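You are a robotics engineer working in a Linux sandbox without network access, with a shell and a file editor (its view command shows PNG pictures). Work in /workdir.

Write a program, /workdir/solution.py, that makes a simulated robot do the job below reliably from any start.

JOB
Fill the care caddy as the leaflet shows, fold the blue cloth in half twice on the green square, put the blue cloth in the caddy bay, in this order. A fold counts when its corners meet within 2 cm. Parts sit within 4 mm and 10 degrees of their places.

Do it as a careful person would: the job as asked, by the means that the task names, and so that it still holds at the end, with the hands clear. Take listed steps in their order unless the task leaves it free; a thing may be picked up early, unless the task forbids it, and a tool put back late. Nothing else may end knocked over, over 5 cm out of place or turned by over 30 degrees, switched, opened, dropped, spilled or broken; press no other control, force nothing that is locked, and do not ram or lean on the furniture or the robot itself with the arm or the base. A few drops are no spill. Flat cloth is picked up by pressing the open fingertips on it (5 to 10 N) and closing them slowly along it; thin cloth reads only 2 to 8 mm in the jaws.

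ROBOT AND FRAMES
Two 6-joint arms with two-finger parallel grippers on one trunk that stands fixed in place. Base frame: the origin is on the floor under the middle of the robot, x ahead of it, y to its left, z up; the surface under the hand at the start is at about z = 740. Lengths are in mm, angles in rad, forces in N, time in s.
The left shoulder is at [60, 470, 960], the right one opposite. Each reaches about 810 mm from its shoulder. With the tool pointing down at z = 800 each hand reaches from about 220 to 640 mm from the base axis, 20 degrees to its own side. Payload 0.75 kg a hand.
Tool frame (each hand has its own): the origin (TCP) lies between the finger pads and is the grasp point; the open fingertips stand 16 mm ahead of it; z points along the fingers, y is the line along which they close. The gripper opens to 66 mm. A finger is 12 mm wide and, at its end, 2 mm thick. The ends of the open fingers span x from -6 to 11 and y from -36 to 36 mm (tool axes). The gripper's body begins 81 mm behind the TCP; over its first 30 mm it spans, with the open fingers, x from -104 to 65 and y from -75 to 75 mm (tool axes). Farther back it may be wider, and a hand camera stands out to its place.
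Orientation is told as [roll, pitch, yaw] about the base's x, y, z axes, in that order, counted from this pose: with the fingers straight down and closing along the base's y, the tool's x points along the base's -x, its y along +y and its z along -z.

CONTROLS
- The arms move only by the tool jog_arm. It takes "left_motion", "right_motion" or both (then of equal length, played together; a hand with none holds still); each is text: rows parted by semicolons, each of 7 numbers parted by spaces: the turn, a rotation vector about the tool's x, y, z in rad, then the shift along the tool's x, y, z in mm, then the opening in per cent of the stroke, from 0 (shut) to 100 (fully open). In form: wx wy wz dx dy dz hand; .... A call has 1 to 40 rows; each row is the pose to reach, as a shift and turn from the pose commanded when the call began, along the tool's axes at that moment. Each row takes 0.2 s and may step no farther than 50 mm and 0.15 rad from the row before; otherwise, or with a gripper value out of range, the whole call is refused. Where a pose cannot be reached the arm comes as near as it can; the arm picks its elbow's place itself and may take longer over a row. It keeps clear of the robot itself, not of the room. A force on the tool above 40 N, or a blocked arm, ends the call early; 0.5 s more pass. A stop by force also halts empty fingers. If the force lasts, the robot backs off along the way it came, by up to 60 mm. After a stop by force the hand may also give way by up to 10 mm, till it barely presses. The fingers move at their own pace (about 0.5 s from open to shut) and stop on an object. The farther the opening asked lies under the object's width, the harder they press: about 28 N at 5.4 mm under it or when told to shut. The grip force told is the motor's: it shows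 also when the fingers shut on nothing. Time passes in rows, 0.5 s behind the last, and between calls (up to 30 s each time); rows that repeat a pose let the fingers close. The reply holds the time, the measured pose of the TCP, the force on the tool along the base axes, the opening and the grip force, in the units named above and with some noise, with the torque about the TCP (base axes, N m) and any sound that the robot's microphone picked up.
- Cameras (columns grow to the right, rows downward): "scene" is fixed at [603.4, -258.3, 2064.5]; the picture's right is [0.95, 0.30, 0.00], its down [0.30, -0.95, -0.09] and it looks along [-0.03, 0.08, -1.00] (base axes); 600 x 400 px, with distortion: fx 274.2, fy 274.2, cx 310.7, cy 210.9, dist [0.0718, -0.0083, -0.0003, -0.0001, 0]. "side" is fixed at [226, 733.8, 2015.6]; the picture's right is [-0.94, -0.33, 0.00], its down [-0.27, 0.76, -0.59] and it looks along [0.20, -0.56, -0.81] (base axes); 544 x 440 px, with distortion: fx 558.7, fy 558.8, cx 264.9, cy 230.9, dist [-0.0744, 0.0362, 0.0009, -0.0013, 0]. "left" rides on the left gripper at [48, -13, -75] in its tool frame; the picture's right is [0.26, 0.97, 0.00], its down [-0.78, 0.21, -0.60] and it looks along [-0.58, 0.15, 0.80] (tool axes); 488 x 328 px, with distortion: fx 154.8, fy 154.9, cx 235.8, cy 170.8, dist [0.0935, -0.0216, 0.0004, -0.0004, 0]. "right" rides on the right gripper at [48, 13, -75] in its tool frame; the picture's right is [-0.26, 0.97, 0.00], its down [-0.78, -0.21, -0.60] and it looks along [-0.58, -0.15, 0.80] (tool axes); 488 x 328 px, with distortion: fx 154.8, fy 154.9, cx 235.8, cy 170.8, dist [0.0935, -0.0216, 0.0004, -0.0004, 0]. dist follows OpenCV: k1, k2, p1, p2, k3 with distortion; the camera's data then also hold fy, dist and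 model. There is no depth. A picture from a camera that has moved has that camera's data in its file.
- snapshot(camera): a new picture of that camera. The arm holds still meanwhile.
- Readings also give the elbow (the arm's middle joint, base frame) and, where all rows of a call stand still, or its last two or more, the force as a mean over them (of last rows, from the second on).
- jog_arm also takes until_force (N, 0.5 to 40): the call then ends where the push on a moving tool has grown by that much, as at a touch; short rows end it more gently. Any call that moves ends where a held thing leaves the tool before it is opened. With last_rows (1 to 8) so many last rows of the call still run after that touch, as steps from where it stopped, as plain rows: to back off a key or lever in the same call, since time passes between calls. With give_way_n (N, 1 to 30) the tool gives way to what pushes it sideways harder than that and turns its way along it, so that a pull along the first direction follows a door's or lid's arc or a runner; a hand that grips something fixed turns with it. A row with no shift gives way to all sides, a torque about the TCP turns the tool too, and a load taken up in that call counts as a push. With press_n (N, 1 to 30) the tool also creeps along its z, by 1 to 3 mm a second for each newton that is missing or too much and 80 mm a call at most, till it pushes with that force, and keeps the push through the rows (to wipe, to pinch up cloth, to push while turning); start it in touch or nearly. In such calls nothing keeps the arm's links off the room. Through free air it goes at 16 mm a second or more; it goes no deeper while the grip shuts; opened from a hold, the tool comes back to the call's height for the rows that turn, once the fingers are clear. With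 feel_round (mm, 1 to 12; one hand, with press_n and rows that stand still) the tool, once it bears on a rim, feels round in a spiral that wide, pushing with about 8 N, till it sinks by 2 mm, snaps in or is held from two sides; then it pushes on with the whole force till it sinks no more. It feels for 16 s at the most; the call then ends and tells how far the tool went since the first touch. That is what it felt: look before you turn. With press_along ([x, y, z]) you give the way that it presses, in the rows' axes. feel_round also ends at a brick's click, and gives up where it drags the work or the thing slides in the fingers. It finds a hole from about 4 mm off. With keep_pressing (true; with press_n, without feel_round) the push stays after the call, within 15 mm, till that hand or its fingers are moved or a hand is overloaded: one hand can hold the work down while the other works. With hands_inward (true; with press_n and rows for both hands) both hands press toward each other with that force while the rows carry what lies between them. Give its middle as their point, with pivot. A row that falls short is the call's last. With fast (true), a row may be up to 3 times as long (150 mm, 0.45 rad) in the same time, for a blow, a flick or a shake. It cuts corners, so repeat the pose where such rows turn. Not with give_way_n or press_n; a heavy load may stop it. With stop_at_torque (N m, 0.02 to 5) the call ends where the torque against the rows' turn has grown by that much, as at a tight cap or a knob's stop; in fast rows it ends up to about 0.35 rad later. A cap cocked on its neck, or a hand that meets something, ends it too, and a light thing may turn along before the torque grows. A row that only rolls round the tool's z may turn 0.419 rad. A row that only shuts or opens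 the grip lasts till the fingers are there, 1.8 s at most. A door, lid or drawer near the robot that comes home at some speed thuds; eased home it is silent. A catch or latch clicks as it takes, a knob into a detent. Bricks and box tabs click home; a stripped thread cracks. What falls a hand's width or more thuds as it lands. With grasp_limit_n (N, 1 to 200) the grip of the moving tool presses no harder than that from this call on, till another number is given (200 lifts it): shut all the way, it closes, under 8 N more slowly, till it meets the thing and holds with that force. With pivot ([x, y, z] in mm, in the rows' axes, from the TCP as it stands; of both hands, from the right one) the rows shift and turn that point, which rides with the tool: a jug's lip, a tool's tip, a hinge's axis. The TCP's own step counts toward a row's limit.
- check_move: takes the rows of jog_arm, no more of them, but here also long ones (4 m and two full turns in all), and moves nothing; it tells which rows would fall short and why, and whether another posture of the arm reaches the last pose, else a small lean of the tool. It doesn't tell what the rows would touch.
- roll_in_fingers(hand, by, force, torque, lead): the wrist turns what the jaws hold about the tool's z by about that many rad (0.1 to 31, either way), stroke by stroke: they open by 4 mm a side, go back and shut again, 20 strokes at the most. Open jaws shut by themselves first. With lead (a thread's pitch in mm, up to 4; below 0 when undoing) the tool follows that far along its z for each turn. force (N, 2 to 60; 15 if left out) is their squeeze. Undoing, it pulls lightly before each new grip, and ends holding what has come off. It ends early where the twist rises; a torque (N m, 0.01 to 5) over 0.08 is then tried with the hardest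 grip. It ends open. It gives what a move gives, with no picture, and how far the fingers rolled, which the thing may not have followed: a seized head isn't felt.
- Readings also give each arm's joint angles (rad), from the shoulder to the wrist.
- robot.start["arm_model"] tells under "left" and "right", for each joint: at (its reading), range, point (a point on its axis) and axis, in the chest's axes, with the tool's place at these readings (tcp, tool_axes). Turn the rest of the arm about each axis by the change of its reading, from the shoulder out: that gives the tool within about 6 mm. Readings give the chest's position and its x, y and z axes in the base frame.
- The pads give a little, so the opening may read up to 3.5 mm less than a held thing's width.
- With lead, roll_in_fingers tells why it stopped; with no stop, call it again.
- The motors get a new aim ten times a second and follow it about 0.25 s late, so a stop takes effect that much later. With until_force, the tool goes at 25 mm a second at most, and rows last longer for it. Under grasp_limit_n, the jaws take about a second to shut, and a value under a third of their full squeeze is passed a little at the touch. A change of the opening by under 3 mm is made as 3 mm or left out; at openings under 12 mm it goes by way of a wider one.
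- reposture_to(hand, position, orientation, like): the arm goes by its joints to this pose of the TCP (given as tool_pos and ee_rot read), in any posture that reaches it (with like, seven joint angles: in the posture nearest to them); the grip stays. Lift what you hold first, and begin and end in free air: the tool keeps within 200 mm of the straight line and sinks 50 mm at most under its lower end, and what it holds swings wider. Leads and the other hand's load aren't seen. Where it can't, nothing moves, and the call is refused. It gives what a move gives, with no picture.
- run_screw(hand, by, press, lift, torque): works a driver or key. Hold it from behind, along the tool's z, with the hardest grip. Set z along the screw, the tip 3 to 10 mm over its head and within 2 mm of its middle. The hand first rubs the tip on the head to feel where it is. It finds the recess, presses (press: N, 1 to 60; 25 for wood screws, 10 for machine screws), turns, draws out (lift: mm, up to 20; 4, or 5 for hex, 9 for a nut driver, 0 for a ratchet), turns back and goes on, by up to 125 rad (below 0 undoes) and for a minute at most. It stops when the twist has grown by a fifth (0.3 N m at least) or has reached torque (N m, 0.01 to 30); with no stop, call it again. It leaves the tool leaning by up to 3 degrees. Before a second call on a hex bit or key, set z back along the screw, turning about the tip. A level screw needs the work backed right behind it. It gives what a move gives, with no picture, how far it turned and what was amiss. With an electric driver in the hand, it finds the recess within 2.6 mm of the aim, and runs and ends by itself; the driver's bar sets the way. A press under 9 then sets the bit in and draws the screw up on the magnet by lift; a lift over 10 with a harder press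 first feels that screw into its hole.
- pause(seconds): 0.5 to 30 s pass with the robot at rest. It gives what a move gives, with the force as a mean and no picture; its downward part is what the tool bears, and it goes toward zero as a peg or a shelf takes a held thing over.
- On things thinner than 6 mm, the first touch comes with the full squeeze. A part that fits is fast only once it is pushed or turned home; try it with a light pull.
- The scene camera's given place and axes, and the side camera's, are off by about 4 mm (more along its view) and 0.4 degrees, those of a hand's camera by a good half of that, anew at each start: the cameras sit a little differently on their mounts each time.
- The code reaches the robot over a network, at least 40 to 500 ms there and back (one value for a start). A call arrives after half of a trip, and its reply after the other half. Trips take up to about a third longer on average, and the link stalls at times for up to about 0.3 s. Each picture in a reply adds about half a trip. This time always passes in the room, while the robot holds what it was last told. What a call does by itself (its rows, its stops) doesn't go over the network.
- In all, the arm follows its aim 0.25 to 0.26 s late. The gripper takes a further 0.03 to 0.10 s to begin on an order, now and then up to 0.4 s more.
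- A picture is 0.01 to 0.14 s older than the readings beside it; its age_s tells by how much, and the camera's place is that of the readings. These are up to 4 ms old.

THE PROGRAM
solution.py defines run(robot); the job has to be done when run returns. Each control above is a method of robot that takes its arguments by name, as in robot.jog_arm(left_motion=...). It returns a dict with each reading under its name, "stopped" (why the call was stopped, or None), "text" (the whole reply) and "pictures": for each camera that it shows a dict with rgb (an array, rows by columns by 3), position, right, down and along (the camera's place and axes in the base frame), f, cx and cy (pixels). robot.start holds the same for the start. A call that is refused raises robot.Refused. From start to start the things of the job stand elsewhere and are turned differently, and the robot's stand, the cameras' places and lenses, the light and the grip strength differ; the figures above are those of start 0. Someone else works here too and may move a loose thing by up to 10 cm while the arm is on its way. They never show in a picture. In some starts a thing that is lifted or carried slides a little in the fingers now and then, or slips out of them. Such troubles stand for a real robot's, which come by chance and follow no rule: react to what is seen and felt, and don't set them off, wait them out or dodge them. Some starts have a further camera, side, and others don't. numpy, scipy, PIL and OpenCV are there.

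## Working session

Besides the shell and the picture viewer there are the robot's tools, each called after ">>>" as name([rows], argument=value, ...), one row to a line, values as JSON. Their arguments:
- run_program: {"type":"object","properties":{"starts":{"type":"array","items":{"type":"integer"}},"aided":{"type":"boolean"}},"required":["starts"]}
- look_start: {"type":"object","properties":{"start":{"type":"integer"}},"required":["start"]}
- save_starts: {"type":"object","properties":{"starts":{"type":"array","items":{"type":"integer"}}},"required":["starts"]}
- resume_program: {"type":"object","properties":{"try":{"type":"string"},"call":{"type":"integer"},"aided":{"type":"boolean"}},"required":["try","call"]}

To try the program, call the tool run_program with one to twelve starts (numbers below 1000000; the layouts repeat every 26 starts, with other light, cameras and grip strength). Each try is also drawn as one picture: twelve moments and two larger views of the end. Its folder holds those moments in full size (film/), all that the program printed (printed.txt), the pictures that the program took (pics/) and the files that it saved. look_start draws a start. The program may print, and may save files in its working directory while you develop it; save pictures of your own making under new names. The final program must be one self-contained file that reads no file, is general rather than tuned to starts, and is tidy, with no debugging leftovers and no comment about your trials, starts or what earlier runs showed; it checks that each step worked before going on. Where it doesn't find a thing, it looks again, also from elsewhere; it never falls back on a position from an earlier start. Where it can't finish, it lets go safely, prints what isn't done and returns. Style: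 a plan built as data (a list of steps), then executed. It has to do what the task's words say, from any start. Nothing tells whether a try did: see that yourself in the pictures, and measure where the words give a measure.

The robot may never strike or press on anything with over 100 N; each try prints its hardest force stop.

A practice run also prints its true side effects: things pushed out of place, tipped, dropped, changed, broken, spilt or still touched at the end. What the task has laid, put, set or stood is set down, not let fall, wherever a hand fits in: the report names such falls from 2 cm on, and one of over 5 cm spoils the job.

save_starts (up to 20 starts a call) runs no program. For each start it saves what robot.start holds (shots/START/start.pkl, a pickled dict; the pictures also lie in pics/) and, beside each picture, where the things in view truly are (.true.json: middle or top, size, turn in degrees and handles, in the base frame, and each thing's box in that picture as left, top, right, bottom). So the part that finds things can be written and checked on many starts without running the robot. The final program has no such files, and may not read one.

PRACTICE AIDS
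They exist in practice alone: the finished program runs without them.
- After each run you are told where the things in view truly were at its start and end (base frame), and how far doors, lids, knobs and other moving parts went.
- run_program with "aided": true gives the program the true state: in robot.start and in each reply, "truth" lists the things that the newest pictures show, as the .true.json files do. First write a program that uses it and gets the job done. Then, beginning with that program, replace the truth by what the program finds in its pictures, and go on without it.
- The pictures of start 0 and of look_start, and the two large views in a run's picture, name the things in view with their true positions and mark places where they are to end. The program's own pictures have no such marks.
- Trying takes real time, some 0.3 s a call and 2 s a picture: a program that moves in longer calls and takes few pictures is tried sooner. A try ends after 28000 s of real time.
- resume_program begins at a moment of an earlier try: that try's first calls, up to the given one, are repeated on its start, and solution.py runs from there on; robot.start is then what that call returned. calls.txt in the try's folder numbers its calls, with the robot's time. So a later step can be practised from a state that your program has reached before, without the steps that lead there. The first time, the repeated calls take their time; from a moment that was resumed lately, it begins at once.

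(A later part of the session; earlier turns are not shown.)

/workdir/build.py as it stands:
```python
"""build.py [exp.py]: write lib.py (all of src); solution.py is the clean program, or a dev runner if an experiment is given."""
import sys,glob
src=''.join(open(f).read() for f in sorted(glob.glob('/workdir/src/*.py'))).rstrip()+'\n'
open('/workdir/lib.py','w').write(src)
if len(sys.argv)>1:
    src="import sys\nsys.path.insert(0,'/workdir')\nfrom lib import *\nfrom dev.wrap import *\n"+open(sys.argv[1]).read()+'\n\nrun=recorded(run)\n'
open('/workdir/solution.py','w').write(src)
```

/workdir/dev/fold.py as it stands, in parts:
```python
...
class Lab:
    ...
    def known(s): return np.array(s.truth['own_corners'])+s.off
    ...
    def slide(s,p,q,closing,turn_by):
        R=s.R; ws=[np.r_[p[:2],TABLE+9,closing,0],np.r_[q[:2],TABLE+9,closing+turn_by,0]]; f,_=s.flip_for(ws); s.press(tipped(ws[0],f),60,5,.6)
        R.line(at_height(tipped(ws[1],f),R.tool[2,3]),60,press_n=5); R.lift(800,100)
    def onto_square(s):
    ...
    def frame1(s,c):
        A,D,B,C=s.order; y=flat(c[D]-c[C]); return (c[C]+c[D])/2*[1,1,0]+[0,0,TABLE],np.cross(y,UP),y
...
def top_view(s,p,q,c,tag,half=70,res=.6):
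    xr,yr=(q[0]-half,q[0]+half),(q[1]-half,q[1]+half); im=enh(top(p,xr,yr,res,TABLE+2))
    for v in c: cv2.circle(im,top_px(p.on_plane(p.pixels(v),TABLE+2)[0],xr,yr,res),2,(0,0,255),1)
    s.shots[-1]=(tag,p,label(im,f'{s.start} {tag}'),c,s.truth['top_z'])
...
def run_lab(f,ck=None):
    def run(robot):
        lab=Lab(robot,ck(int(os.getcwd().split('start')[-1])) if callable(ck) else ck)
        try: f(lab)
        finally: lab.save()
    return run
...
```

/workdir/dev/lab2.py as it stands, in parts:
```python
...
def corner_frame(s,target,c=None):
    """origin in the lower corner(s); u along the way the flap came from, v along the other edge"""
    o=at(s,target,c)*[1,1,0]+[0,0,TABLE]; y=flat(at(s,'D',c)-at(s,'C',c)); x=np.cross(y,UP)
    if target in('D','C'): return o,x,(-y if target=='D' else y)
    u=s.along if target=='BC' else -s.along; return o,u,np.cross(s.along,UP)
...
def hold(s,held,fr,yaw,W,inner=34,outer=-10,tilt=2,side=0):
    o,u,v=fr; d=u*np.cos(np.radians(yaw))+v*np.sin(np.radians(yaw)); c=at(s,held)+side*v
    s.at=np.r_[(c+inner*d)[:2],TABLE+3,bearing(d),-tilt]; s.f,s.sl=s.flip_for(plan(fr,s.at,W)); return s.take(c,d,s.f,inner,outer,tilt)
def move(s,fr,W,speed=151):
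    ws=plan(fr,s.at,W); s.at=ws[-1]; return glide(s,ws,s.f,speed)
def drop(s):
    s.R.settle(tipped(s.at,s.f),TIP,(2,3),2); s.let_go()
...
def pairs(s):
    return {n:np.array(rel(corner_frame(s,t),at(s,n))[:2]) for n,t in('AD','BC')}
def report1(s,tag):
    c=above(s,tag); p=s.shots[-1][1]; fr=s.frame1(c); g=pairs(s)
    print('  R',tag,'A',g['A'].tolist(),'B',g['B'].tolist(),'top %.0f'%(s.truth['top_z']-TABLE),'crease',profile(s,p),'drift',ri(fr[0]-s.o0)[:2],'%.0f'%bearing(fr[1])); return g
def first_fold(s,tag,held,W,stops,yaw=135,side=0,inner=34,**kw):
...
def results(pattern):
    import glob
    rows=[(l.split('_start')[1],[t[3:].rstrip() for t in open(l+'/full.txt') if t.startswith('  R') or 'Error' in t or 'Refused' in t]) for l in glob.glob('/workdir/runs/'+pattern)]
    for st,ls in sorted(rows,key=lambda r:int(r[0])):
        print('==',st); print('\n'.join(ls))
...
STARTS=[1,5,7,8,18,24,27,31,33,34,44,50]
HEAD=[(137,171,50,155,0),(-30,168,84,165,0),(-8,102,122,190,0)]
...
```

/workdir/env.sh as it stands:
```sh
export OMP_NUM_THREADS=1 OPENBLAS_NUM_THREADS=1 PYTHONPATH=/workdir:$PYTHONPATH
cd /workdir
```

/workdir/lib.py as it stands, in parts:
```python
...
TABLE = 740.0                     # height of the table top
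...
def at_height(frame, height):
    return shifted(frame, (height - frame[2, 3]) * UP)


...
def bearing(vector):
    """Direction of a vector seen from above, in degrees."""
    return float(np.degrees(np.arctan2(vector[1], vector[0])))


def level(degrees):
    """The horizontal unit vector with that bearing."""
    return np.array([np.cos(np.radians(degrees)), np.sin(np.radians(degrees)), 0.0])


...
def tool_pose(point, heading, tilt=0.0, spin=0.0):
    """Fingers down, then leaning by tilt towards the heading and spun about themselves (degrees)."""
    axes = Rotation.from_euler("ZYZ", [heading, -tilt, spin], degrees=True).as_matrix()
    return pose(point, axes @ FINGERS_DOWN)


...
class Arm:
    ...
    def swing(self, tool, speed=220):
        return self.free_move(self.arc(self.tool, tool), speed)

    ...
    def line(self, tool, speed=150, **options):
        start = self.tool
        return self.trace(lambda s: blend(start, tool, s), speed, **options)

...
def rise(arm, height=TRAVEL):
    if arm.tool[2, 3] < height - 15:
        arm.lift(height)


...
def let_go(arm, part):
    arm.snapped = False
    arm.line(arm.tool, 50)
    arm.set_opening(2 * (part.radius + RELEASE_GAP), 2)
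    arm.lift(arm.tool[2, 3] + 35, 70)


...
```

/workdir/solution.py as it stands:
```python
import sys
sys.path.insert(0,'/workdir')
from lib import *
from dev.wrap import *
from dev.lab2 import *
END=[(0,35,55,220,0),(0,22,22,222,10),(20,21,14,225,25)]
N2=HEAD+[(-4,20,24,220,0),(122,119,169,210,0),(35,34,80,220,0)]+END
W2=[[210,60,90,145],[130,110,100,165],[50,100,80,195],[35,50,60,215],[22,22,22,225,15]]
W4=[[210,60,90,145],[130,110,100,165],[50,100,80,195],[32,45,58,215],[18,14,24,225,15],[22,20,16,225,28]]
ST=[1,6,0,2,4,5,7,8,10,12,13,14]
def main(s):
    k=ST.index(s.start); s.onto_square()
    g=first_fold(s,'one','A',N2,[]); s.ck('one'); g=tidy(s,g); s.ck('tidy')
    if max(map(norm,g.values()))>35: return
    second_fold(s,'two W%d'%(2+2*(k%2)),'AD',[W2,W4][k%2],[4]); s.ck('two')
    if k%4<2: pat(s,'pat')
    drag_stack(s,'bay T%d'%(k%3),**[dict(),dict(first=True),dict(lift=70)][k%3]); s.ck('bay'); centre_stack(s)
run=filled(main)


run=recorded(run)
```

View /workdir/v/a.png

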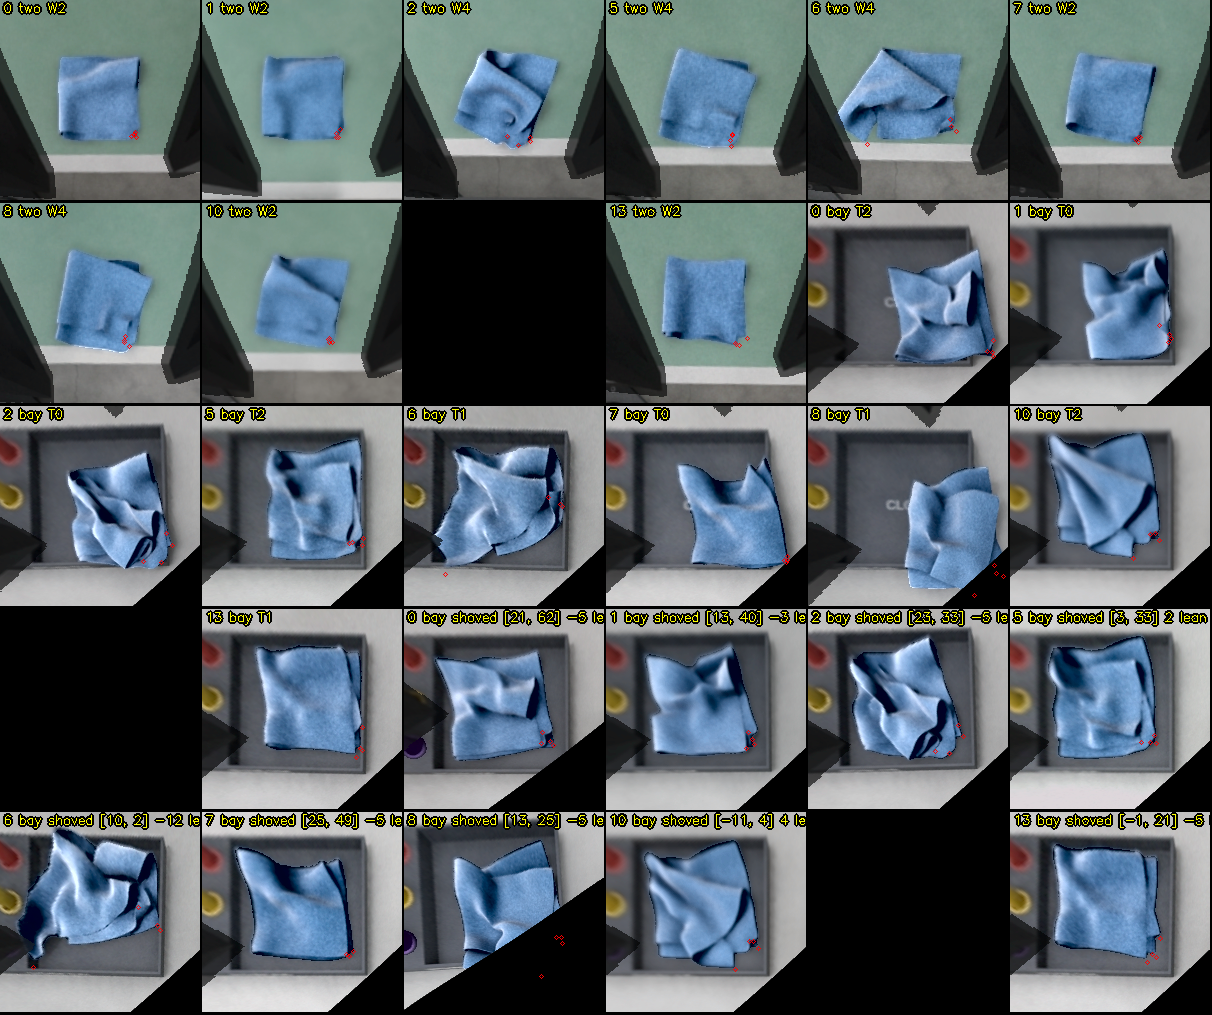

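```bash
cd /workdir; cat >> dev/lab2.py <<'E'
def peek(s,q,b,tag,back=70,h=28,half=62):
    R=s.R; T=tool_pose(np.r_[(q-level(b)*back)[:2],TABLE+h+16],b,0,10); R.opening=66
    rise(R,820); R.swing(at_height(T,815)); R.line(T,120); c=s.now(tag); top_view(s,s.shots[-1][1],q+level(b)*30,c,tag,half,.55); return c
def peek_at(s,n,tag):
    o,u,v=corner_frame(s,{'A':'D','B':'C'}[n]); peek(s,o,bearing(u+v),'peek %s %s'%(n,tag))
def relay(s,n,W,tag,speed=140):
    target={'A':'D','B':'C'}[n]; e=pairs(s)[n]
    if not hold(s,n,corner_frame(s,target),45,W,tilt=2 if min(e)<-15 else .7): s.let_go(40); print('  R   empty'); return report1(s,tag+n)
    w=s.R.width; s.now('held'); move(s,corner_frame(s,target),W,speed); drop(s); peek_at(s,n,tag); return report1(s,tag+n+' w%.1f'%w)
def recentre(s):
    o,x,y=s.frame1(s.known()); d=(s.centre-140*level(0)-o)*[1,1,0]
    if d[0]>22 or abs(d[1])>50: s.slide(o+80*x,o+80*level(0)+d,bearing(y),-bearing(x)); s.now('slid'); s.o0=s.frame1(s.known())[0]; print('  R   slid',pairs(s))
E
cat > exp/b4.py <<'E'
from dev.lab2 import *
END=[(0,35,55,220,0),(0,22,22,222,10),(20,21,14,225,25)]
F={'N2':HEAD+[(-4,20,24,220,0),(122,119,169,210,0),(35,34,80,220,0)]+END,
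   'N6':HEAD+[(-4,20,24,220,0),(122,119,169,210,0),(85,50,125,215,0),(40,32,98,220,0),(14,26,55,220,0),(14,20,22,222,10),(19,21,14,225,25)]}
def y45(W): return [(*w,45,0) for w in W[:-2]]+[(*W[-2],45,-10),(*W[-1],45,-25)]
RL={'Ra':y45([(45,60,70),(122,119,160),(35,34,80),(0,35,55),(0,22,22),(20,21,14)]),
    'Rb':y45([(45,60,70),(140,115,150),(85,50,122),(40,32,95),(14,26,55),(14,20,22),(19,21,14)]),
    'Rc':y45([(45,60,70),(120,100,125),(90,45,110),(45,28,85),(18,22,45),(18,18,20),(20,20,14)]),
    'Rd':y45([(40,45,60),(75,55,95),(35,28,80),(12,22,40),(17,18,18),(20,20,14)])}
def main(s):
    s.onto_square(); k=STARTS.index(s.start); n=list(F)[k%3>0]
    g=first_fold(s,'one '+n,'A',F[n],[]); s.ck('one'); peek_at(s,'A','one'); peek_at(s,'B','one')
    for j in range(4):
        if max(map(norm,g.values()))>130: break
        n=list(RL)[(k+j//2*(1+k//4))%4]; recentre(s); g=relay(s,'BA'[(j+k//6)%2],RL[n],n)
run=run_lab(main)
E
. ./env.sh; python build.py exp/b4.py; python -c "import solution"; grep -n "refit bottle\|survey\|move" runs/094_start14/full.txt | tail -8; grep "refit red\|survey" runs/094_start7/full.txt | head -12;  grep -A3 "move purple" runs/094_start4/full.txt | head; grep survey runs/094_start4/full.txt | tail -2
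```

```text
76:  move bottle left cost 74 [468.6 221.7 744. ] tilt 50
77:   refit bottle 0.07
79:  survey tub 1.3 lid 1.4 bot 4.3 cap 1.4 red 4.0 yel 1.7 pur 1.1
80:  move bottle left cost 74 [468.6 221.7 744. ] tilt 50
81:   refit bottle 0.08
83:  survey tub 1.3 lid 1.4 bot 4.0 cap 1.4 red 3.7 yel 1.7 pur 1.0
84:  move bottle left cost 74 [468.6 221.7 744. ] tilt 50
85:   refit bottle 0.07
  survey tub 1.6 lid 1.9 bot 2.5 cap 2.6 red 1.8 yel 1.6 pur 1.4
   refit red 1.00
   refit red 0.21
  survey tub 0.8 lid 0.9 bot 1.3 cap 3.1 red 2.1 yel 2.1 pur 1.2
   refit red 1.00
   refit red 0.30
  survey tub 0.8 lid 0.9 bot 1.3 cap 3.1 red 2.2 yel 1.9 pur 1.6
   refit red 1.00
   refit red 0.32
  survey tub 0.8 lid 0.9 bot 1.3 cap 2.0 red 2.5 yel 2.5 pur 1.6
   refit red 0.93
   refit red 0.23
  move purple left cost 50 [454.2 170.6 744. ] tilt 30
   refit purple 0.00
looking again, since the purple is not where it was
  survey tub 0.2 lid 0.5 bot 1.3 cap 1.4 red 1.1 yel 1.1 pur 1.8
  survey tub 0.2 lid 0.5 bot 1.3 cap 1.4 red 1.1 yel 1.1 pur 4.1
  survey tub 0.2 lid 0.5 bot 1.3 cap 1.4 red 1.1 yel 1.1 pur 4.6
```

>>> run_program(starts=[1,5,7,8,18,24,27,31,33,34,44,50], aided=true)

```text
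start 1: the program ran to its end; ended at 332 s after 128 calls; force stops 0; side effects: none; picture: runs/095_start1/film.png
truly, at the start (base frame, mm): grease tub middle [318.0, 280.0, 764.0], turned 23.0 degrees; oil bottle middle [314.0, 113.0, 785.0], turned -151.0 degrees; red nozzle brush middle [277.0, -146.0, 793.0], turned -61.0 degrees; yellow nozzle brush middle [325.0, -76.0, 793.0], turned -124.0 degrees; purple nozzle brush middle [327.0, 33.0, 793.0], turned -76.0 degrees; grease tub lid middle [275.0, 195.0, 746.0], turned 81.0 degrees; oil bottle cap middle [294.0, -17.0, 749.0], turned 88.0 degrees; blue cloth middle [452.0, -188.0, 741.0], its own corners [[265.0, -106.0, 741.0], [363.0, -365.0, 741.0], [630.0, -271.0, 741.0], [529.0, -8.0, 743.0]], 100% lying open; green square top [527.0, -515.0, 740.0], turned 90.0 degrees; caddy bay top [462.0, 100.0, 744.0], turned 90.0 degrees; care caddy middle [462.0, 155.0, 750.0], turned -90.0 degrees
truly, at the end (base frame, mm): grease tub middle [318.0, 280.0, 764.0], turned 23.0 degrees; oil bottle middle [314.0, 113.0, 785.0], turned -151.0 degrees; red nozzle brush middle [277.0, -146.0, 793.0], turned -61.0 degrees; yellow nozzle brush middle [325.0, -76.0, 793.0], turned -124.0 degrees; purple nozzle brush middle [327.0, 33.0, 793.0], turned -76.0 degrees; grease tub lid middle [275.0, 195.0, 746.0], turned 81.0 degrees; oil bottle cap middle [294.0, -17.0, 749.0], turned 88.0 degrees; blue cloth middle [375.0, -462.0, 745.0], its own corners [[312.0, -331.0, 741.0], [315.0, -596.0, 741.0], [298.0, -570.0, 741.0], [304.0, -353.0, 741.0]], 50% lying open; green square top [527.0, -515.0, 740.0], turned 90.0 degrees; caddy bay top [462.0, 100.0, 744.0], turned 90.0 degrees;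 seal tin middle [422.0, 717.0, 750.0], turned -78.0 degrees; care caddy middle [462.0, 155.0, 750.0], turned -90.0 degrees; fuse carton middle [512.0, 713.0, 750.0], turned -96.0 degrees; white spares box right front ear middle [430.0, 820.0, 741.0], turned to -0.0 degrees (shut 90.0, open 0.0)
truly, parts that move: white spares box right front ear turns from 90 (shut) to 0 (open) degrees: -0 at the start, -0 to -0 on the way, -0 at the end

start 5: the program ran to its end; ended at 310 s after 127 calls; force stops 0; side effects: none; picture: runs/095_start5/film.png
truly, at the start (base frame, mm): grease tub middle [310.0, 216.0, 764.0], turned 100.0 degrees; oil bottle middle [394.0, -87.0, 785.0], turned 147.0 degrees; red nozzle brush middle [308.0, -87.0, 793.0], turned -75.0 degrees; yellow nozzle brush middle [391.0, -194.0, 793.0], turned -64.0 degrees; purple nozzle brush middle [361.0, 33.0, 793.0], turned -57.0 degrees; grease tub lid middle [294.0, 75.0, 746.0], turned 90.0 degrees; oil bottle cap middle [338.0, -228.0, 749.0], turned 133.0 degrees; blue cloth middle [576.0, -182.0, 741.0], its own corners [[425.0, -46.0, 751.0], [438.0, -324.0, 741.0], [720.0, -314.0, 741.0], [704.0, -33.0, 743.0]], 100% lying open; green square top [577.0, -565.0, 740.0], turned 90.0 degrees; caddy bay top [512.0, 50.0, 744.0], turned 90.0 degrees; care caddy middle [512.0, 105.0, 750.0], turned -90.0 degrees
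truly, at the end (base frame, mm): grease tub middle [310.0, 216.0, 764.0], turned 100.0 degrees; oil bottle middle [394.0, -87.0, 785.0], turned 147.0 degrees; red nozzle brush middle [308.0, -87.0, 793.0], turned -75.0 degrees; yellow nozzle brush middle [391.0, -194.0, 793.0], turned -64.0 degrees; purple nozzle brush middle [361.0, 33.0, 793.0], turned -57.0 degrees; grease tub lid middle [294.0, 75.0, 746.0], turned 90.0 degrees; oil bottle cap middle [338.0, -228.0, 749.0], turned 133.0 degrees; blue cloth middle [368.0, -434.0, 748.0], its own corners [[273.0, -313.0, 741.0], [332.0, -579.0, 743.0], [342.0, -524.0, 752.0], [285.0, -370.0, 741.0]], 47% lying open; green square top [577.0, -565.0, 740.0], turned 90.0 degrees; caddy bay top [512.0, 50.0, 744.0], turned 90.0 degrees; seal tin middle [472.0, 667.0, 750.0], turned -78.0 degrees; fuse carton middle [562.0, 663.0, 750.0], turned -96.0 degrees; white spares box right front ear middle [480.0, 770.0, 741.0], turned to -0.0 degrees (shut 90.0, open 0.0); care caddy middle [512.0, 105.0, 750.0], turned -90.0 degrees; filter cartridge middle [652.0, 668.0, 750.0], turned -90.0 degrees
truly, parts that move: white spares box right front ear turns from 90 (shut) to 0 (open) degrees: -0 at the start, -0 to -0 on the way, -0 at the end

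start 7: the program ran to its end; ended at 323 s after 138 calls; force stops 0; side effects: none; picture: runs/095_start7/film.png
truly, at the start (base frame, mm): grease tub middle [356.0, 228.0, 764.0], turned 39.0 degrees; oil bottle middle [407.0, 60.0, 785.0], turned 23.0 degrees; red nozzle brush middle [392.0, -102.0, 793.0], turned -92.0 degrees; yellow nozzle brush middle [427.0, -226.0, 793.0], turned -94.0 degrees; purple nozzle brush middle [388.0, -36.0, 793.0], turned -79.0 degrees; grease tub lid middle [385.0, 130.0, 746.0], turned -162.0 degrees; oil bottle cap middle [409.0, -152.0, 749.0], turned 113.0 degrees; blue cloth middle [618.0, -195.0, 741.0], its own corners [[468.0, -53.0, 741.0], [476.0, -334.0, 741.0], [759.0, -332.0, 741.0], [752.0, -51.0, 743.0]], 100% lying open; green square top [627.0, -565.0, 740.0], turned 90.0 degrees; caddy bay top [562.0, 50.0, 744.0], turned 90.0 degrees; care caddy middle [562.0, 105.0, 750.0], turned -90.0 degrees
truly, at the end (base frame, mm): grease tub middle [356.0, 228.0, 764.0], turned 39.0 degrees; oil bottle middle [407.0, 60.0, 785.0], turned 23.0 degrees; red nozzle brush middle [392.0, -102.0, 793.0], turned -92.0 degrees; yellow nozzle brush middle [427.0, -226.0, 793.0], turned -94.0 degrees; purple nozzle brush middle [388.0, -36.0, 793.0], turned -79.0 degrees; grease tub lid middle [385.0, 130.0, 746.0], turned -162.0 degrees; oil bottle cap middle [409.0, -152.0, 749.0], turned 113.0 degrees; blue cloth middle [414.0, -455.0, 744.0], its own corners [[348.0, -321.0, 741.0], [343.0, -579.0, 741.0], [348.0, -563.0, 749.0], [356.0, -335.0, 743.0]], 51% lying open; green square top [627.0, -565.0, 740.0], turned 90.0 degrees; caddy bay top [562.0, 50.0, 744.0], turned 90.0 degrees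; seal tin middle [522.0, 667.0, 750.0], turned -78.0 degrees; fuse carton middle [612.0, 663.0, 750.0], turned -96.0 degrees
truly, parts that move: white spares box right front ear turns from 90 (shut) to 0 (open) degrees: -0 at the start, -0 to -0 on the way, -0 at the end

start 8: the program ran to its end; ended at 337 s after 130 calls; force stops 0; side effects: none; picture: runs/095_start8/film.png
truly, at the start (base frame, mm): grease tub middle [379.0, 282.0, 764.0], turned 115.0 degrees; oil bottle middle [372.0, -158.0, 785.0], turned 141.0 degrees; red nozzle brush middle [346.0, 0.0, 793.0], turned -84.0 degrees; yellow nozzle brush middle [412.0, -78.0, 793.0], turned -108.0 degrees; purple nozzle brush middle [459.0, -55.0, 793.0], turned -61.0 degrees; grease tub lid middle [375.0, 120.0, 746.0], turned 73.0 degrees; oil bottle cap middle [383.0, 200.0, 749.0], turned 123.0 degrees; blue cloth middle [621.0, -150.0, 741.0], its own corners [[481.0, 2.0, 741.0], [470.0, -280.0, 741.0], [753.0, -295.0, 741.0], [764.0, -15.0, 743.0]], 100% lying open; green square top [627.0, -515.0, 740.0], turned 90.0 degrees; caddy bay top [562.0, 100.0, 744.0], turned 90.0 degrees; care caddy middle [562.0, 155.0, 750.0], turned -90.0 degrees
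truly, at the end (base frame, mm): grease tub middle [379.0, 282.0, 764.0], turned 115.0 degrees; oil bottle middle [372.0, -158.0, 785.0], turned 141.0 degrees; red nozzle brush middle [346.0, 0.0, 793.0], turned -84.0 degrees; yellow nozzle brush middle [412.0, -78.0, 793.0], turned -108.0 degrees; purple nozzle brush middle [459.0, -55.0, 793.0], turned -61.0 degrees; grease tub lid middle [375.0, 120.0, 746.0], turned 73.0 degrees; oil bottle cap middle [383.0, 200.0, 749.0], turned 123.0 degrees; blue cloth middle [410.0, -461.0, 744.0], its own corners [[343.0, -339.0, 741.0], [324.0, -572.0, 741.0], [337.0, -576.0, 752.0], [368.0, -352.0, 746.0]], 51% lying open; green square top [627.0, -515.0, 740.0], turned 90.0 degrees; caddy bay top [562.0, 100.0, 744.0], turned 90.0 degrees; seal tin middle [522.0, 718.0, 750.0], turned -78.0 degrees; care caddy middle [562.0, 155.0, 750.0], turned -90.0 degrees; fuse carton middle [612.0, 713.0, 750.0], turned -96.0 degrees

start 18: the program ran to its end; ended at 344 s after 127 calls; force stops 0; side effects: none; picture: runs/095_start18/film.png
truly, at the start (base frame, mm): grease tub middle [316.0, 222.0, 764.0], turned -99.0 degrees; oil bottle middle [379.0, -41.0, 785.0], turned 152.0 degrees; red nozzle brush middle [286.0, -123.0, 793.0], turned -121.0 degrees; yellow nozzle brush middle [343.0, -230.0, 793.0], turned -63.0 degrees; purple nozzle brush middle [282.0, -62.0, 793.0], turned -103.0 degrees; grease tub lid middle [363.0, 36.0, 746.0], turned 99.0 degrees; oil bottle cap middle [374.0, 186.0, 749.0], turned 131.0 degrees; blue cloth middle [495.0, -223.0, 741.0], its own corners [[364.0, -64.0, 741.0], [336.0, -344.0, 741.0], [618.0, -376.0, 741.0], [645.0, -97.0, 743.0]], 100% lying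 open; green square top [577.0, -565.0, 740.0], turned 90.0 degrees; caddy bay top [512.0, 50.0, 744.0], turned 90.0 degrees; care caddy middle [512.0, 105.0, 750.0], turned -90.0 degrees
truly, at the end (base frame, mm): grease tub middle [316.0, 222.0, 764.0], turned -99.0 degrees; oil bottle middle [379.0, -41.0, 785.0], turned 152.0 degrees; red nozzle brush middle [286.0, -123.0, 793.0], turned -121.0 degrees; yellow nozzle brush middle [343.0, -230.0, 793.0], turned -63.0 degrees; purple nozzle brush middle [282.0, -62.0, 793.0], turned -103.0 degrees; grease tub lid middle [363.0, 36.0, 746.0], turned 99.0 degrees; oil bottle cap middle [374.0, 186.0, 749.0], turned 131.0 degrees; blue cloth middle [378.0, -458.0, 746.0], its own corners [[315.0, -336.0, 741.0], [329.0, -601.0, 741.0], [286.0, -519.0, 741.0], [334.0, -336.0, 743.0]], 50% lying open; green square top [577.0, -565.0, 740.0], turned 90.0 degrees; caddy bay top [512.0, 50.0, 744.0], turned 90.0 degrees; seal tin middle [472.0, 667.0, 750.0], turned -78.0 degrees; fuse carton middle [562.0, 663.0, 750.0], turned -96.0 degrees; white spares box right front ear middle [480.0, 770.0, 741.0], turned to -0.0 degrees (shut 90.0, open 0.0); care caddy middle [512.0, 105.0, 750.0], turned -90.0 degrees; filter cartridge middle [652.0, 668.0, 750.0], turned -90.0 degrees
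truly, parts that move: white spares box right front ear turns from 90 (shut) to 0 (open) degrees: -0 at the start, -0 to -0 on the way, -0 at the end

start 24: the program ran to its end; ended at 308 s after 125 calls; force stops 0; side effects: none; picture: runs/095_start24/film.png
truly, at the start (base frame, mm): grease tub middle [373.0, 199.0, 764.0], turned 75.0 degrees; oil bottle middle [365.0, 24.0, 785.0], turned -178.0 degrees; red nozzle brush middle [331.0, -69.0, 793.0], turned -57.0 degrees; yellow nozzle brush middle [345.0, -159.0, 793.0], turned -97.0 degrees; purple nozzle brush middle [284.0, -88.0, 793.0], turned -58.0 degrees; grease tub lid middle [318.0, 100.0, 746.0], turned 104.0 degrees; oil bottle cap middle [329.0, -208.0, 749.0], turned 140.0 degrees; blue cloth middle [506.0, -219.0, 741.0], its own corners [[357.0, -76.0, 741.0], [363.0, -357.0, 741.0], [646.0, -356.0, 741.0], [641.0, -76.0, 743.0]], 100% lying open; green square top [577.0, -565.0, 740.0], turned 90.0 degrees; caddy bay top [512.0, 50.0, 744.0], turned 90.0 degrees; care caddy middle [512.0, 105.0, 750.0], turned -90.0 degrees; caddy leaflet middle [747.0, 32.0, 873.0], turned -91.0 degrees
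truly, at the end (base frame, mm): grease tub middle [373.0, 199.0, 764.0], turned 75.0 degrees; oil bottle middle [365.0, 24.0, 785.0], turned -178.0 degrees; red nozzle brush middle [331.0, -69.0, 793.0], turned -57.0 degrees; yellow nozzle brush middle [345.0, -159.0, 793.0], turned -97.0 degrees; purple nozzle brush middle [284.0, -88.0, 793.0], turned -58.0 degrees; grease tub lid middle [318.0, 100.0, 746.0], turned 104.0 degrees; oil bottle cap middle [330.0, -213.0, 749.0], turned -79.0 degrees; blue cloth middle [383.0, -435.0, 744.0], its own corners [[319.0, -298.0, 741.0], [316.0, -575.0, 741.0], [291.0, -539.0, 741.0], [338.0, -311.0, 743.0]], 54% lying open; green square top [577.0, -565.0, 740.0], turned 90.0 degrees; caddy bay top [512.0, 50.0, 744.0], turned 90.0 degrees; seal tin middle [472.0, 667.0, 750.0], turned -78.0 degrees; fuse carton middle [562.0, 663.0, 750.0], turned -96.0 degrees; care caddy middle [512.0, 105.0, 750.0], turned -90.0 degrees
truly, parts that move: white spares box right front ear turns from 90 (shut) to 0 (open) degrees: -0 at the start, -0 to -0 on the way, -0 at the end

start 27: the program ran to its end; ended at 331 s after 127 calls; force stops 0; side effects: none; picture: runs/095_start27/film.png
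truly, at the start (base frame, mm): grease tub middle [318.0, 280.0, 764.0], turned 23.0 degrees; oil bottle middle [314.0, 113.0, 785.0], turned -151.0 degrees; red nozzle brush middle [277.0, -146.0, 793.0], turned -61.0 degrees; yellow nozzle brush middle [325.0, -76.0, 793.0], turned -124.0 degrees; purple nozzle brush middle [327.0, 33.0, 793.0], turned -76.0 degrees; grease tub lid middle [275.0, 195.0, 746.0], turned 81.0 degrees; oil bottle cap middle [294.0, -17.0, 749.0], turned 88.0 degrees; blue cloth middle [452.0, -188.0, 741.0], its own corners [[265.0, -106.0, 741.0], [363.0, -365.0, 741.0], [630.0, -271.0, 741.0], [529.0, -8.0, 743.0]], 100% lying open; green square top [527.0, -515.0, 740.0], turned 90.0 degrees; caddy bay top [462.0, 100.0, 744.0], turned 90.0 degrees; care caddy middle [462.0, 155.0, 750.0], turned -90.0 degrees
truly, at the end (base frame, mm): grease tub middle [318.0, 280.0, 764.0], turned 23.0 degrees; oil bottle middle [314.0, 113.0, 785.0], turned -151.0 degrees; red nozzle brush middle [277.0, -146.0, 793.0], turned -61.0 degrees; yellow nozzle brush middle [325.0, -76.0, 793.0], turned -124.0 degrees; purple nozzle brush middle [327.0, 33.0, 793.0], turned -76.0 degrees; grease tub lid middle [275.0, 195.0, 746.0], turned 81.0 degrees; oil bottle cap middle [294.0, -17.0, 749.0], turned 88.0 degrees; blue cloth middle [373.0, -449.0, 745.0], its own corners [[299.0, -307.0, 741.0], [316.0, -580.0, 741.0], [298.0, -562.0, 747.0], [297.0, -372.0, 741.0]], 47% lying open; green square top [527.0, -515.0, 740.0], turned 90.0 degrees; caddy bay top [462.0, 100.0, 744.0], turned 90.0 degrees; care caddy middle [462.0, 155.0, 750.0], turned -90.0 degrees; fuse carton middle [512.0, 713.0, 750.0], turned -96.0 degrees; filter cartridge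 middle [602.0, 718.0, 750.0], turned -90.0 degrees
truly, parts that move: white spares box right front ear turns from 90 (shut) to 0 (open) degrees: -0 at the start, -0 to -0 on the way, -0 at the end

start 31: the program ran to its end; ended at 318 s after 125 calls; force stops 0; side effects: none; picture: runs/095_start31/film.png
truly, at the start (base frame, mm): grease tub middle [310.0, 216.0, 764.0], turned 100.0 degrees; oil bottle middle [394.0, -87.0, 785.0], turned 147.0 degrees; red nozzle brush middle [308.0, -87.0, 793.0], turned -75.0 degrees; yellow nozzle brush middle [391.0, -194.0, 793.0], turned -64.0 degrees; purple nozzle brush middle [361.0, 33.0, 793.0], turned -57.0 degrees; grease tub lid middle [294.0, 75.0, 746.0], turned 90.0 degrees; oil bottle cap middle [338.0, -228.0, 749.0], turned 133.0 degrees; blue cloth middle [576.0, -182.0, 741.0], its own corners [[425.0, -46.0, 751.0], [438.0, -324.0, 741.0], [720.0, -314.0, 741.0], [704.0, -33.0, 743.0]], 100% lying open; green square top [577.0, -565.0, 740.0], turned 90.0 degrees; caddy bay top [512.0, 50.0, 744.0], turned 90.0 degrees; care caddy middle [512.0, 105.0, 750.0], turned -90.0 degrees
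truly, at the end (base frame, mm): grease tub middle [310.0, 216.0, 764.0], turned 100.0 degrees; oil bottle middle [394.0, -87.0, 785.0], turned 147.0 degrees; red nozzle brush middle [308.0, -87.0, 793.0], turned -75.0 degrees; yellow nozzle brush middle [391.0, -194.0, 793.0], turned -64.0 degrees; purple nozzle brush middle [361.0, 33.0, 793.0], turned -57.0 degrees; grease tub lid middle [294.0, 75.0, 746.0], turned 90.0 degrees; oil bottle cap middle [338.0, -228.0, 749.0], turned 133.0 degrees; blue cloth middle [395.0, -465.0, 748.0], its own corners [[321.0, -337.0, 741.0], [326.0, -571.0, 741.0], [334.0, -536.0, 750.0], [333.0, -366.0, 743.0]], 47% lying open; green square top [577.0, -565.0, 740.0], turned 90.0 degrees; caddy bay top [512.0, 50.0, 744.0], turned 90.0 degrees; seal tin middle [472.0, 667.0, 750.0], turned -78.0 degrees; fuse carton middle [562.0, 663.0, 750.0], turned -96.0 degrees; care caddy middle [512.0, 105.0, 750.0], turned -90.0 degrees
truly, parts that move: white spares box right front ear turns from 90 (shut) to 0 (open) degrees: -0 at the start, -0 to -0 on the way, -0 at the end

start 33: the program ran to its end; ended at 353 s after 131 calls; force stops 0; side effects: none; picture: runs/095_start33/film.png
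truly, at the start (base frame, mm): grease tub middle [356.0, 228.0, 764.0], turned 39.0 degrees; oil bottle middle [407.0, 61.0, 785.0], turned 23.0 degrees; red nozzle brush middle [393.0, -102.0, 793.0], turned -92.0 degrees; yellow nozzle brush middle [428.0, -225.0, 793.0], turned -94.0 degrees; purple nozzle brush middle [388.0, -36.0, 793.0], turned -79.0 degrees; grease tub lid middle [385.0, 130.0, 746.0], turned -162.0 degrees; oil bottle cap middle [409.0, -152.0, 749.0], turned 113.0 degrees; blue cloth middle [618.0, -195.0, 741.0], its own corners [[468.0, -53.0, 741.0], [476.0, -334.0, 741.0], [759.0, -331.0, 741.0], [752.0, -50.0, 743.0]], 100% lying open; green square top [627.0, -565.0, 740.0], turned 90.0 degrees; caddy bay top [562.0, 50.0, 744.0], turned 90.0 degrees; care caddy middle [562.0, 105.0, 750.0], turned -90.0 degrees
truly, at the end (base frame, mm): grease tub middle [356.0, 228.0, 764.0], turned 39.0 degrees; oil bottle middle [407.0, 61.0, 785.0], turned 23.0 degrees; red nozzle brush middle [393.0, -102.0, 793.0], turned -92.0 degrees; yellow nozzle brush middle [428.0, -225.0, 793.0], turned -94.0 degrees; purple nozzle brush middle [388.0, -36.0, 793.0], turned -79.0 degrees; grease tub lid middle [385.0, 130.0, 746.0], turned -162.0 degrees; oil bottle cap middle [409.0, -152.0, 749.0], turned 113.0 degrees; blue cloth middle [425.0, -457.0, 743.0], its own corners [[360.0, -319.0, 741.0], [352.0, -582.0, 741.0], [360.0, -580.0, 760.0], [369.0, -327.0, 743.0]], 50% lying open; green square top [627.0, -565.0, 740.0], turned 90.0 degrees; caddy bay top [562.0, 50.0, 744.0], turned 90.0 degrees; seal tin middle [522.0, 668.0, 750.0], turned -78.0 degrees; fuse carton middle [612.0, 663.0, 750.0], turned -96.0 degrees; white spares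 box right front ear middle [529.0, 771.0, 741.0], turned to -0.0 degrees (shut 90.0, open 0.0)
truly, parts that move: white spares box right front ear turns from 90 (shut) to 0 (open) degrees: -0 at the start, -0 to -0 on the way, -0 at the end

start 34: the program ran to its end; ended at 351 s after 127 calls; force stops 0; side effects: none; picture: runs/095_start34/film.png
truly, at the start (base frame, mm): grease tub middle [379.0, 282.0, 764.0], turned 115.0 degrees; oil bottle middle [372.0, -158.0, 785.0], turned 141.0 degrees; red nozzle brush middle [346.0, 0.0, 793.0], turned -84.0 degrees; yellow nozzle brush middle [412.0, -78.0, 793.0], turned -108.0 degrees; purple nozzle brush middle [459.0, -55.0, 793.0], turned -61.0 degrees; grease tub lid middle [375.0, 120.0, 746.0], turned 73.0 degrees; oil bottle cap middle [383.0, 200.0, 749.0], turned 123.0 degrees; blue cloth middle [621.0, -150.0, 741.0], its own corners [[481.0, 1.0, 741.0], [470.0, -280.0, 741.0], [753.0, -296.0, 741.0], [764.0, -15.0, 743.0]], 100% lying open; green square top [627.0, -515.0, 740.0], turned 90.0 degrees; caddy bay top [562.0, 100.0, 744.0], turned 90.0 degrees; care caddy middle [562.0, 155.0, 750.0], turned -90.0 degrees
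truly, at the end (base frame, mm): grease tub middle [379.0, 282.0, 764.0], turned 115.0 degrees; oil bottle middle [372.0, -158.0, 785.0], turned 141.0 degrees; red nozzle brush middle [346.0, 0.0, 793.0], turned -84.0 degrees; yellow nozzle brush middle [412.0, -78.0, 793.0], turned -108.0 degrees; purple nozzle brush middle [459.0, -55.0, 793.0], turned -61.0 degrees; grease tub lid middle [375.0, 120.0, 746.0], turned 73.0 degrees; oil bottle cap middle [383.0, 200.0, 749.0], turned 123.0 degrees; blue cloth middle [430.0, -428.0, 748.0], its own corners [[356.0, -304.0, 741.0], [381.0, -524.0, 765.0], [389.0, -527.0, 786.0], [379.0, -325.0, 743.0]], 41% lying open; green square top [627.0, -515.0, 740.0], turned 90.0 degrees; caddy bay top [562.0, 100.0, 744.0], turned 90.0 degrees; seal tin middle [522.0, 717.0, 750.0], turned -78.0 degrees; care caddy middle [562.0, 155.0, 750.0], turned -90.0 degrees; fuse carton middle [612.0, 713.0, 750.0], turned -96.0 degrees
truly, parts that move: white spares box right front ear turns from 90 (shut) to 0 (open) degrees: -0 at the start, -0 to -0 on the way, -0 at the end

start 44: the program ran to its end; ended at 342 s after 126 calls; force stops 0; side effects: none; picture: runs/095_start44/film.png
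truly, at the start (base frame, mm): grease tub middle [316.0, 222.0, 764.0], turned -99.0 degrees; oil bottle middle [379.0, -41.0, 785.0], turned 152.0 degrees; red nozzle brush middle [286.0, -123.0, 793.0], turned -121.0 degrees; yellow nozzle brush middle [343.0, -230.0, 793.0], turned -63.0 degrees; purple nozzle brush middle [282.0, -62.0, 793.0], turned -103.0 degrees; grease tub lid middle [363.0, 36.0, 746.0], turned 99.0 degrees; oil bottle cap middle [374.0, 186.0, 749.0], turned 131.0 degrees; blue cloth middle [495.0, -223.0, 741.0], its own corners [[364.0, -64.0, 741.0], [336.0, -344.0, 741.0], [618.0, -376.0, 741.0], [645.0, -97.0, 743.0]], 100% lying open; green square top [577.0, -565.0, 740.0], turned 90.0 degrees; caddy bay top [512.0, 50.0, 744.0], turned 90.0 degrees; care caddy middle [512.0, 105.0, 750.0], turned -90.0 degrees
truly, at the end (base frame, mm): grease tub middle [316.0, 222.0, 764.0], turned -99.0 degrees; oil bottle middle [379.0, -41.0, 785.0], turned 152.0 degrees; red nozzle brush middle [286.0, -123.0, 793.0], turned -121.0 degrees; yellow nozzle brush middle [343.0, -229.0, 793.0], turned -62.0 degrees; purple nozzle brush middle [282.0, -62.0, 793.0], turned -103.0 degrees; grease tub lid middle [363.0, 36.0, 746.0], turned 99.0 degrees; oil bottle cap middle [374.0, 186.0, 749.0], turned 131.0 degrees; blue cloth middle [400.0, -484.0, 750.0], its own corners [[356.0, -349.0, 741.0], [355.0, -573.0, 741.0], [329.0, -561.0, 774.0], [374.0, -389.0, 745.0]], 41% lying open; green square top [577.0, -565.0, 740.0], turned 90.0 degrees; caddy bay top [512.0, 50.0, 744.0], turned 90.0 degrees; seal tin middle [472.0, 667.0, 750.0], turned -78.0 degrees; fuse carton middle [562.0, 663.0, 750.0], turned -96.0 degrees; care caddy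 middle [512.0, 105.0, 750.0], turned -90.0 degrees; filter cartridge middle [652.0, 668.0, 750.0], turned -90.0 degrees
truly, parts that move: white spares box right front ear turns from 90 (shut) to 0 (open) degrees: -0 at the start, -0 to -0 on the way, -0 at the end

start 50: the program ran to its end; ended at 340 s after 126 calls; force stops 0; side effects: none; picture: runs/095_start50/film.png
truly, at the start (base frame, mm): grease tub middle [373.0, 199.0, 764.0], turned 75.0 degrees; oil bottle middle [365.0, 24.0, 785.0], turned -178.0 degrees; red nozzle brush middle [331.0, -69.0, 793.0], turned -57.0 degrees; yellow nozzle brush middle [345.0, -159.0, 793.0], turned -97.0 degrees; purple nozzle brush middle [284.0, -88.0, 793.0], turned -58.0 degrees; grease tub lid middle [318.0, 100.0, 746.0], turned 104.0 degrees; oil bottle cap middle [329.0, -208.0, 749.0], turned 140.0 degrees; blue cloth middle [506.0, -219.0, 741.0], its own corners [[357.0, -76.0, 741.0], [363.0, -357.0, 741.0], [646.0, -356.0, 741.0], [641.0, -76.0, 743.0]], 100% lying open; green square top [577.0, -565.0, 740.0], turned 90.0 degrees; caddy bay top [512.0, 50.0, 744.0], turned 90.0 degrees; care caddy middle [512.0, 105.0, 750.0], turned -90.0 degrees
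truly, at the end (base frame, mm): grease tub middle [373.0, 199.0, 764.0], turned 75.0 degrees; oil bottle middle [365.0, 24.0, 785.0], turned -178.0 degrees; red nozzle brush middle [331.0, -69.0, 793.0], turned -57.0 degrees; yellow nozzle brush middle [345.0, -159.0, 793.0], turned -97.0 degrees; purple nozzle brush middle [284.0, -88.0, 793.0], turned -58.0 degrees; grease tub lid middle [318.0, 100.0, 746.0], turned 104.0 degrees; oil bottle cap middle [329.0, -210.0, 749.0], turned -81.0 degrees; blue cloth middle [377.0, -436.0, 743.0], its own corners [[300.0, -301.0, 741.0], [313.0, -562.0, 741.0], [318.0, -546.0, 743.0], [304.0, -326.0, 743.0]], 52% lying open; green square top [577.0, -565.0, 740.0], turned 90.0 degrees; caddy bay top [512.0, 50.0, 744.0], turned 90.0 degrees; seal tin middle [472.0, 668.0, 750.0], turned -78.0 degrees; care caddy middle [512.0, 105.0, 750.0], turned -90.0 degrees
truly, parts that move: white spares box right front ear turns from 90 (shut) to 0 (open) degrees: -0 at the start, -0 to -0 on the way, -0 at the end
```

```bash
cd /workdir; . ./env.sh; python -c "
from dev.lab2 import *
results('095_*')" | sed 's/, /,/g' | cut -c1-150
```

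```text
== 1
 one N2 A [-2,3] B [-22,5] top 19 crease [136,130,128,128,128,126,126] drift [8,11] 3
 RaB w2.1 A [-5,38] B [6,9] top 31 crease [132,136,142,138,128,124,120] drift [6,6] 4
 RaA w2.4 A [10,7] B [0,10] top 20 crease [140,140,140,136,130,126,122] drift [5,5] 4
 RbB w2.4 A [9,18] B [-15,21] top 25 crease [138,142,142,142,132,126,122] drift [6,4] 4
 RbA w2.4 A [-8,22] B [-17,26] top 36 crease [130,128,134,138,134,130,124] drift [12,8] 1
== 5
 one N6 A [16,53] B [29,19] top 40 crease [138,142,150,156,160,160,156] drift [-6,22] -1
 RbB w4.8 A [14,64] B [22,22] top 35 crease [108,140,148,154,154,150,138] drift [0,10] -2
 RbA w1.7 A [58,29] B [20,43] top 43 crease [140,142,138,150,154,150,144] drift [-15,10] 7
 RcB w2.7 A [54,32] B [29,29] top 42 crease [130,144,142,156,160,156,150] drift [-18,-7] 7
 RcA w5.2 A [-1,58] B [22,52] top 44 crease [122,122,120,118,130,142,144] drift [-19,14] 13
== 7
 one N6 A [14,20] B [-19,32] top 31 crease [142,144,146,146,140,136,130] drift [4,10] -2
 RcB w1.9 A [10,17] B [22,-13] top 20 crease [138,144,142,144,146,144,148] drift [4,10] -1
 RcA w2.4 A [20,20] B [12,16] top 34 crease [134,136,136,138,144,142,140] drift [1,10] 1
 RdB w3.4 A [20,21] B [5,18] top 26 crease [136,138,138,140,142,138,132] drift [-4,18] -1
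 RdA w2.2 A [8,14] B [5,16] top 25 crease [132,136,134,138,142,136,132] drift [-5,15] -1
== 8
 one N2 A [14,7] B [1,3] top 18 crease [142,146,146,146,144,142,138] drift [3,7] -3
 RdB w2.1 A [12,17] B [8,8] top 23 crease [140,144,144,144,146,140,136] drift [1,5] -3
 RdA w2.5 A [4,-17] B [8,6] top 30 crease [120,126,132,138,138,136,132] drift [-2,-18] -3
 RaB w3.1 A [15,-1] B [13,-4] top 19 crease [138,136,136,136,136,134,134] drift [-16,10] -5
 RaA w3.3 A [26,11] B [13,-3] top 27 crease [140,144,150,150,146,140,136] drift [-20,0] -5
== 18
 one N6 A [-4,46] B [-1,22] top 47 crease [82,92,104,118,134,140,136] drift [-1,24] -4
 RaB w2.0 A [-15,78] B [-12,23] top 49 crease [80,90,102,112,124,118,118] drift [0,22] -3
 RaA w2.0 A [23,9] B [-11,43] top 38 crease [108,134,138,132,128,122,120] drift [-8,22] 0
 RcB w2.5 A [15,75] B [-16,46] top 46 crease [130,124,120,116,108,102,100] drift [8,-6] 3
 RcA w1.8 A [19,1] B [-39,84] top 33 crease [142,142,138,128,118,106,100] drift [8,-10] 3
== 24
 one N6 A [-22,37] B [-35,47] top 38 crease [126,128,128,128,132,126,122] drift [8,22] -2
 RbB w1.5 A [-11,80] B [-17,27] top 33 crease [124,132,138,128,128,122,120] drift [8,22] -2
 RbA w2.3 A [16,27] B [-20,50] top 43 crease [126,132,140,142,136,128,122] drift [6,22] -2
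 RdB w2.1 A [-16,43] B [7,20] top 46 crease [126,130,134,132,130,126,124] drift [5,22] -2
 RdA w2.3 A [19,13] B [-25,36] top 23 crease [146,148,148,142,132,126,122] drift [4,26] -1
== 27
 one N2 A [-18,15] B [-33,15] top 25 crease [124,124,124,128,130,124,120] drift [2,14] -3
 RcA w2.0 A [-3,27] B [-28,49] top 39 crease [130,126,126,128,132,128,122] drift [2,18] -3
 RcB w2.5 A [-7,55] B [-12,30] top 31 crease [124,130,140,142,138,130,122] drift [6,17] -2
 RaA w2.2 A [2,18] B [-21,47] top 40 crease [134,128,126,126,130,130,122] drift [-2,20] 2
 RaB w1.8 A [-6,65] B [-17,19] top 29 crease [124,128,130,126,126,124,120] drift [0,19] 4
== 31
 one N6 A [11,46] B [36,20] top 41 crease [140,144,142,144,152,158,158] drift [-6,20] -2
 RdA w2.0 A [18,24] B [36,18] top 39 crease [140,142,140,142,150,156,156] drift [-14,21] 1
 RdB w2.7 A [15,28] B [28,12] top 37 crease [140,144,142,142,146,150,146] drift [-14,22] 1
 RbA w1.9 A [12,27] B [23,30] top 37 crease [134,136,134,136,140,142,144] drift [-18,26] 3
 RbB w2.6 A [11,29] B [9,35] top 38 crease [0,138,138,138,136,134,114] drift [0,2] 1
== 33
 one N6 A [16,7] B [-22,46] top 35 crease [142,144,144,146,140,134,126] drift [2,8] -3
 RaA w2.0 A [3,11] B [-24,43] top 33 crease [136,138,142,142,136,130,124] drift [4,10] -4
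 RaB w1.4 A [3,13] B [22,-12] top 28 crease [136,140,142,144,138,134,128] drift [6,10] -2
 RdA w2.0 A [11,3] B [-11,20] top 21 crease [136,140,142,142,138,134,128] drift [5,12] -2
 RdB w2.0 A [9,8] B [8,2] top 20 crease [136,140,140,144,144,140,138] drift [4,13] -2
== 34
 one N2 A [4,39] B [23,27] top 48 crease [122,126,126,136,146,152,154] drift [-5,20] -3
 RbA w3.1 A [-21,48] B [22,29] top 45 crease [122,126,124,130,144,152,152] drift [-4,19] -4
 RbB w1.9 A [-18,75] B [4,18] top 37 crease [122,126,122,138,144,142,136] drift [0,20] -1
 RaA w2.6 A [23,20] B [3,19] top 42 crease [122,126,122,130,136,140,138] drift [-2,20] -2
 RaB w2.4 A [20,23] B [8,-4] top 46 crease [0,124,124,122,124,130,88] drift [15,42] 6
== 44
 one N6 A [1,16] B [-32,44] top 35 crease [140,140,142,138,130,124,120] drift [2,19] -1
 RcA w2.2 A [6,36] B [-33,42] top 31 crease [136,138,140,138,128,122,120] drift [3,18] -2
 RcB w1.8 A [-2,45] B [13,12] top 35 crease [132,138,140,144,138,132,122] drift [0,15] -3
 RbA w2.8 A [-11,52] B [16,25] top 48 crease [100,110,120,132,140,138,130] drift [10,20] -8
 RbB w2.8 A [18,40] B [-26,12] top 41 crease [0,100,104,108,114,104,84] drift [48,6] -0
== 50
 one N6 A [-7,39] B [-2,21] top 37 crease [122,124,134,142,144,138,132] drift [2,23] -3
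 RdA w2.5 A [20,13] B [-2,19] top 26 crease [140,140,140,142,144,138,134] drift [-10,24] 2
 RdB w1.9 A [20,13] B [13,-5] top 18 crease [138,140,140,142,144,138,134] drift [-12,28] 3
 RcA w2.2 A [10,8] B [1,7] top 24 crease [132,134,134,138,140,134,132] drift [-8,25] 2
 RcB w1.6 A [3,25] B [6,16] top 26 crease [132,134,134,138,136,132,130] drift [-7,26] 3
```

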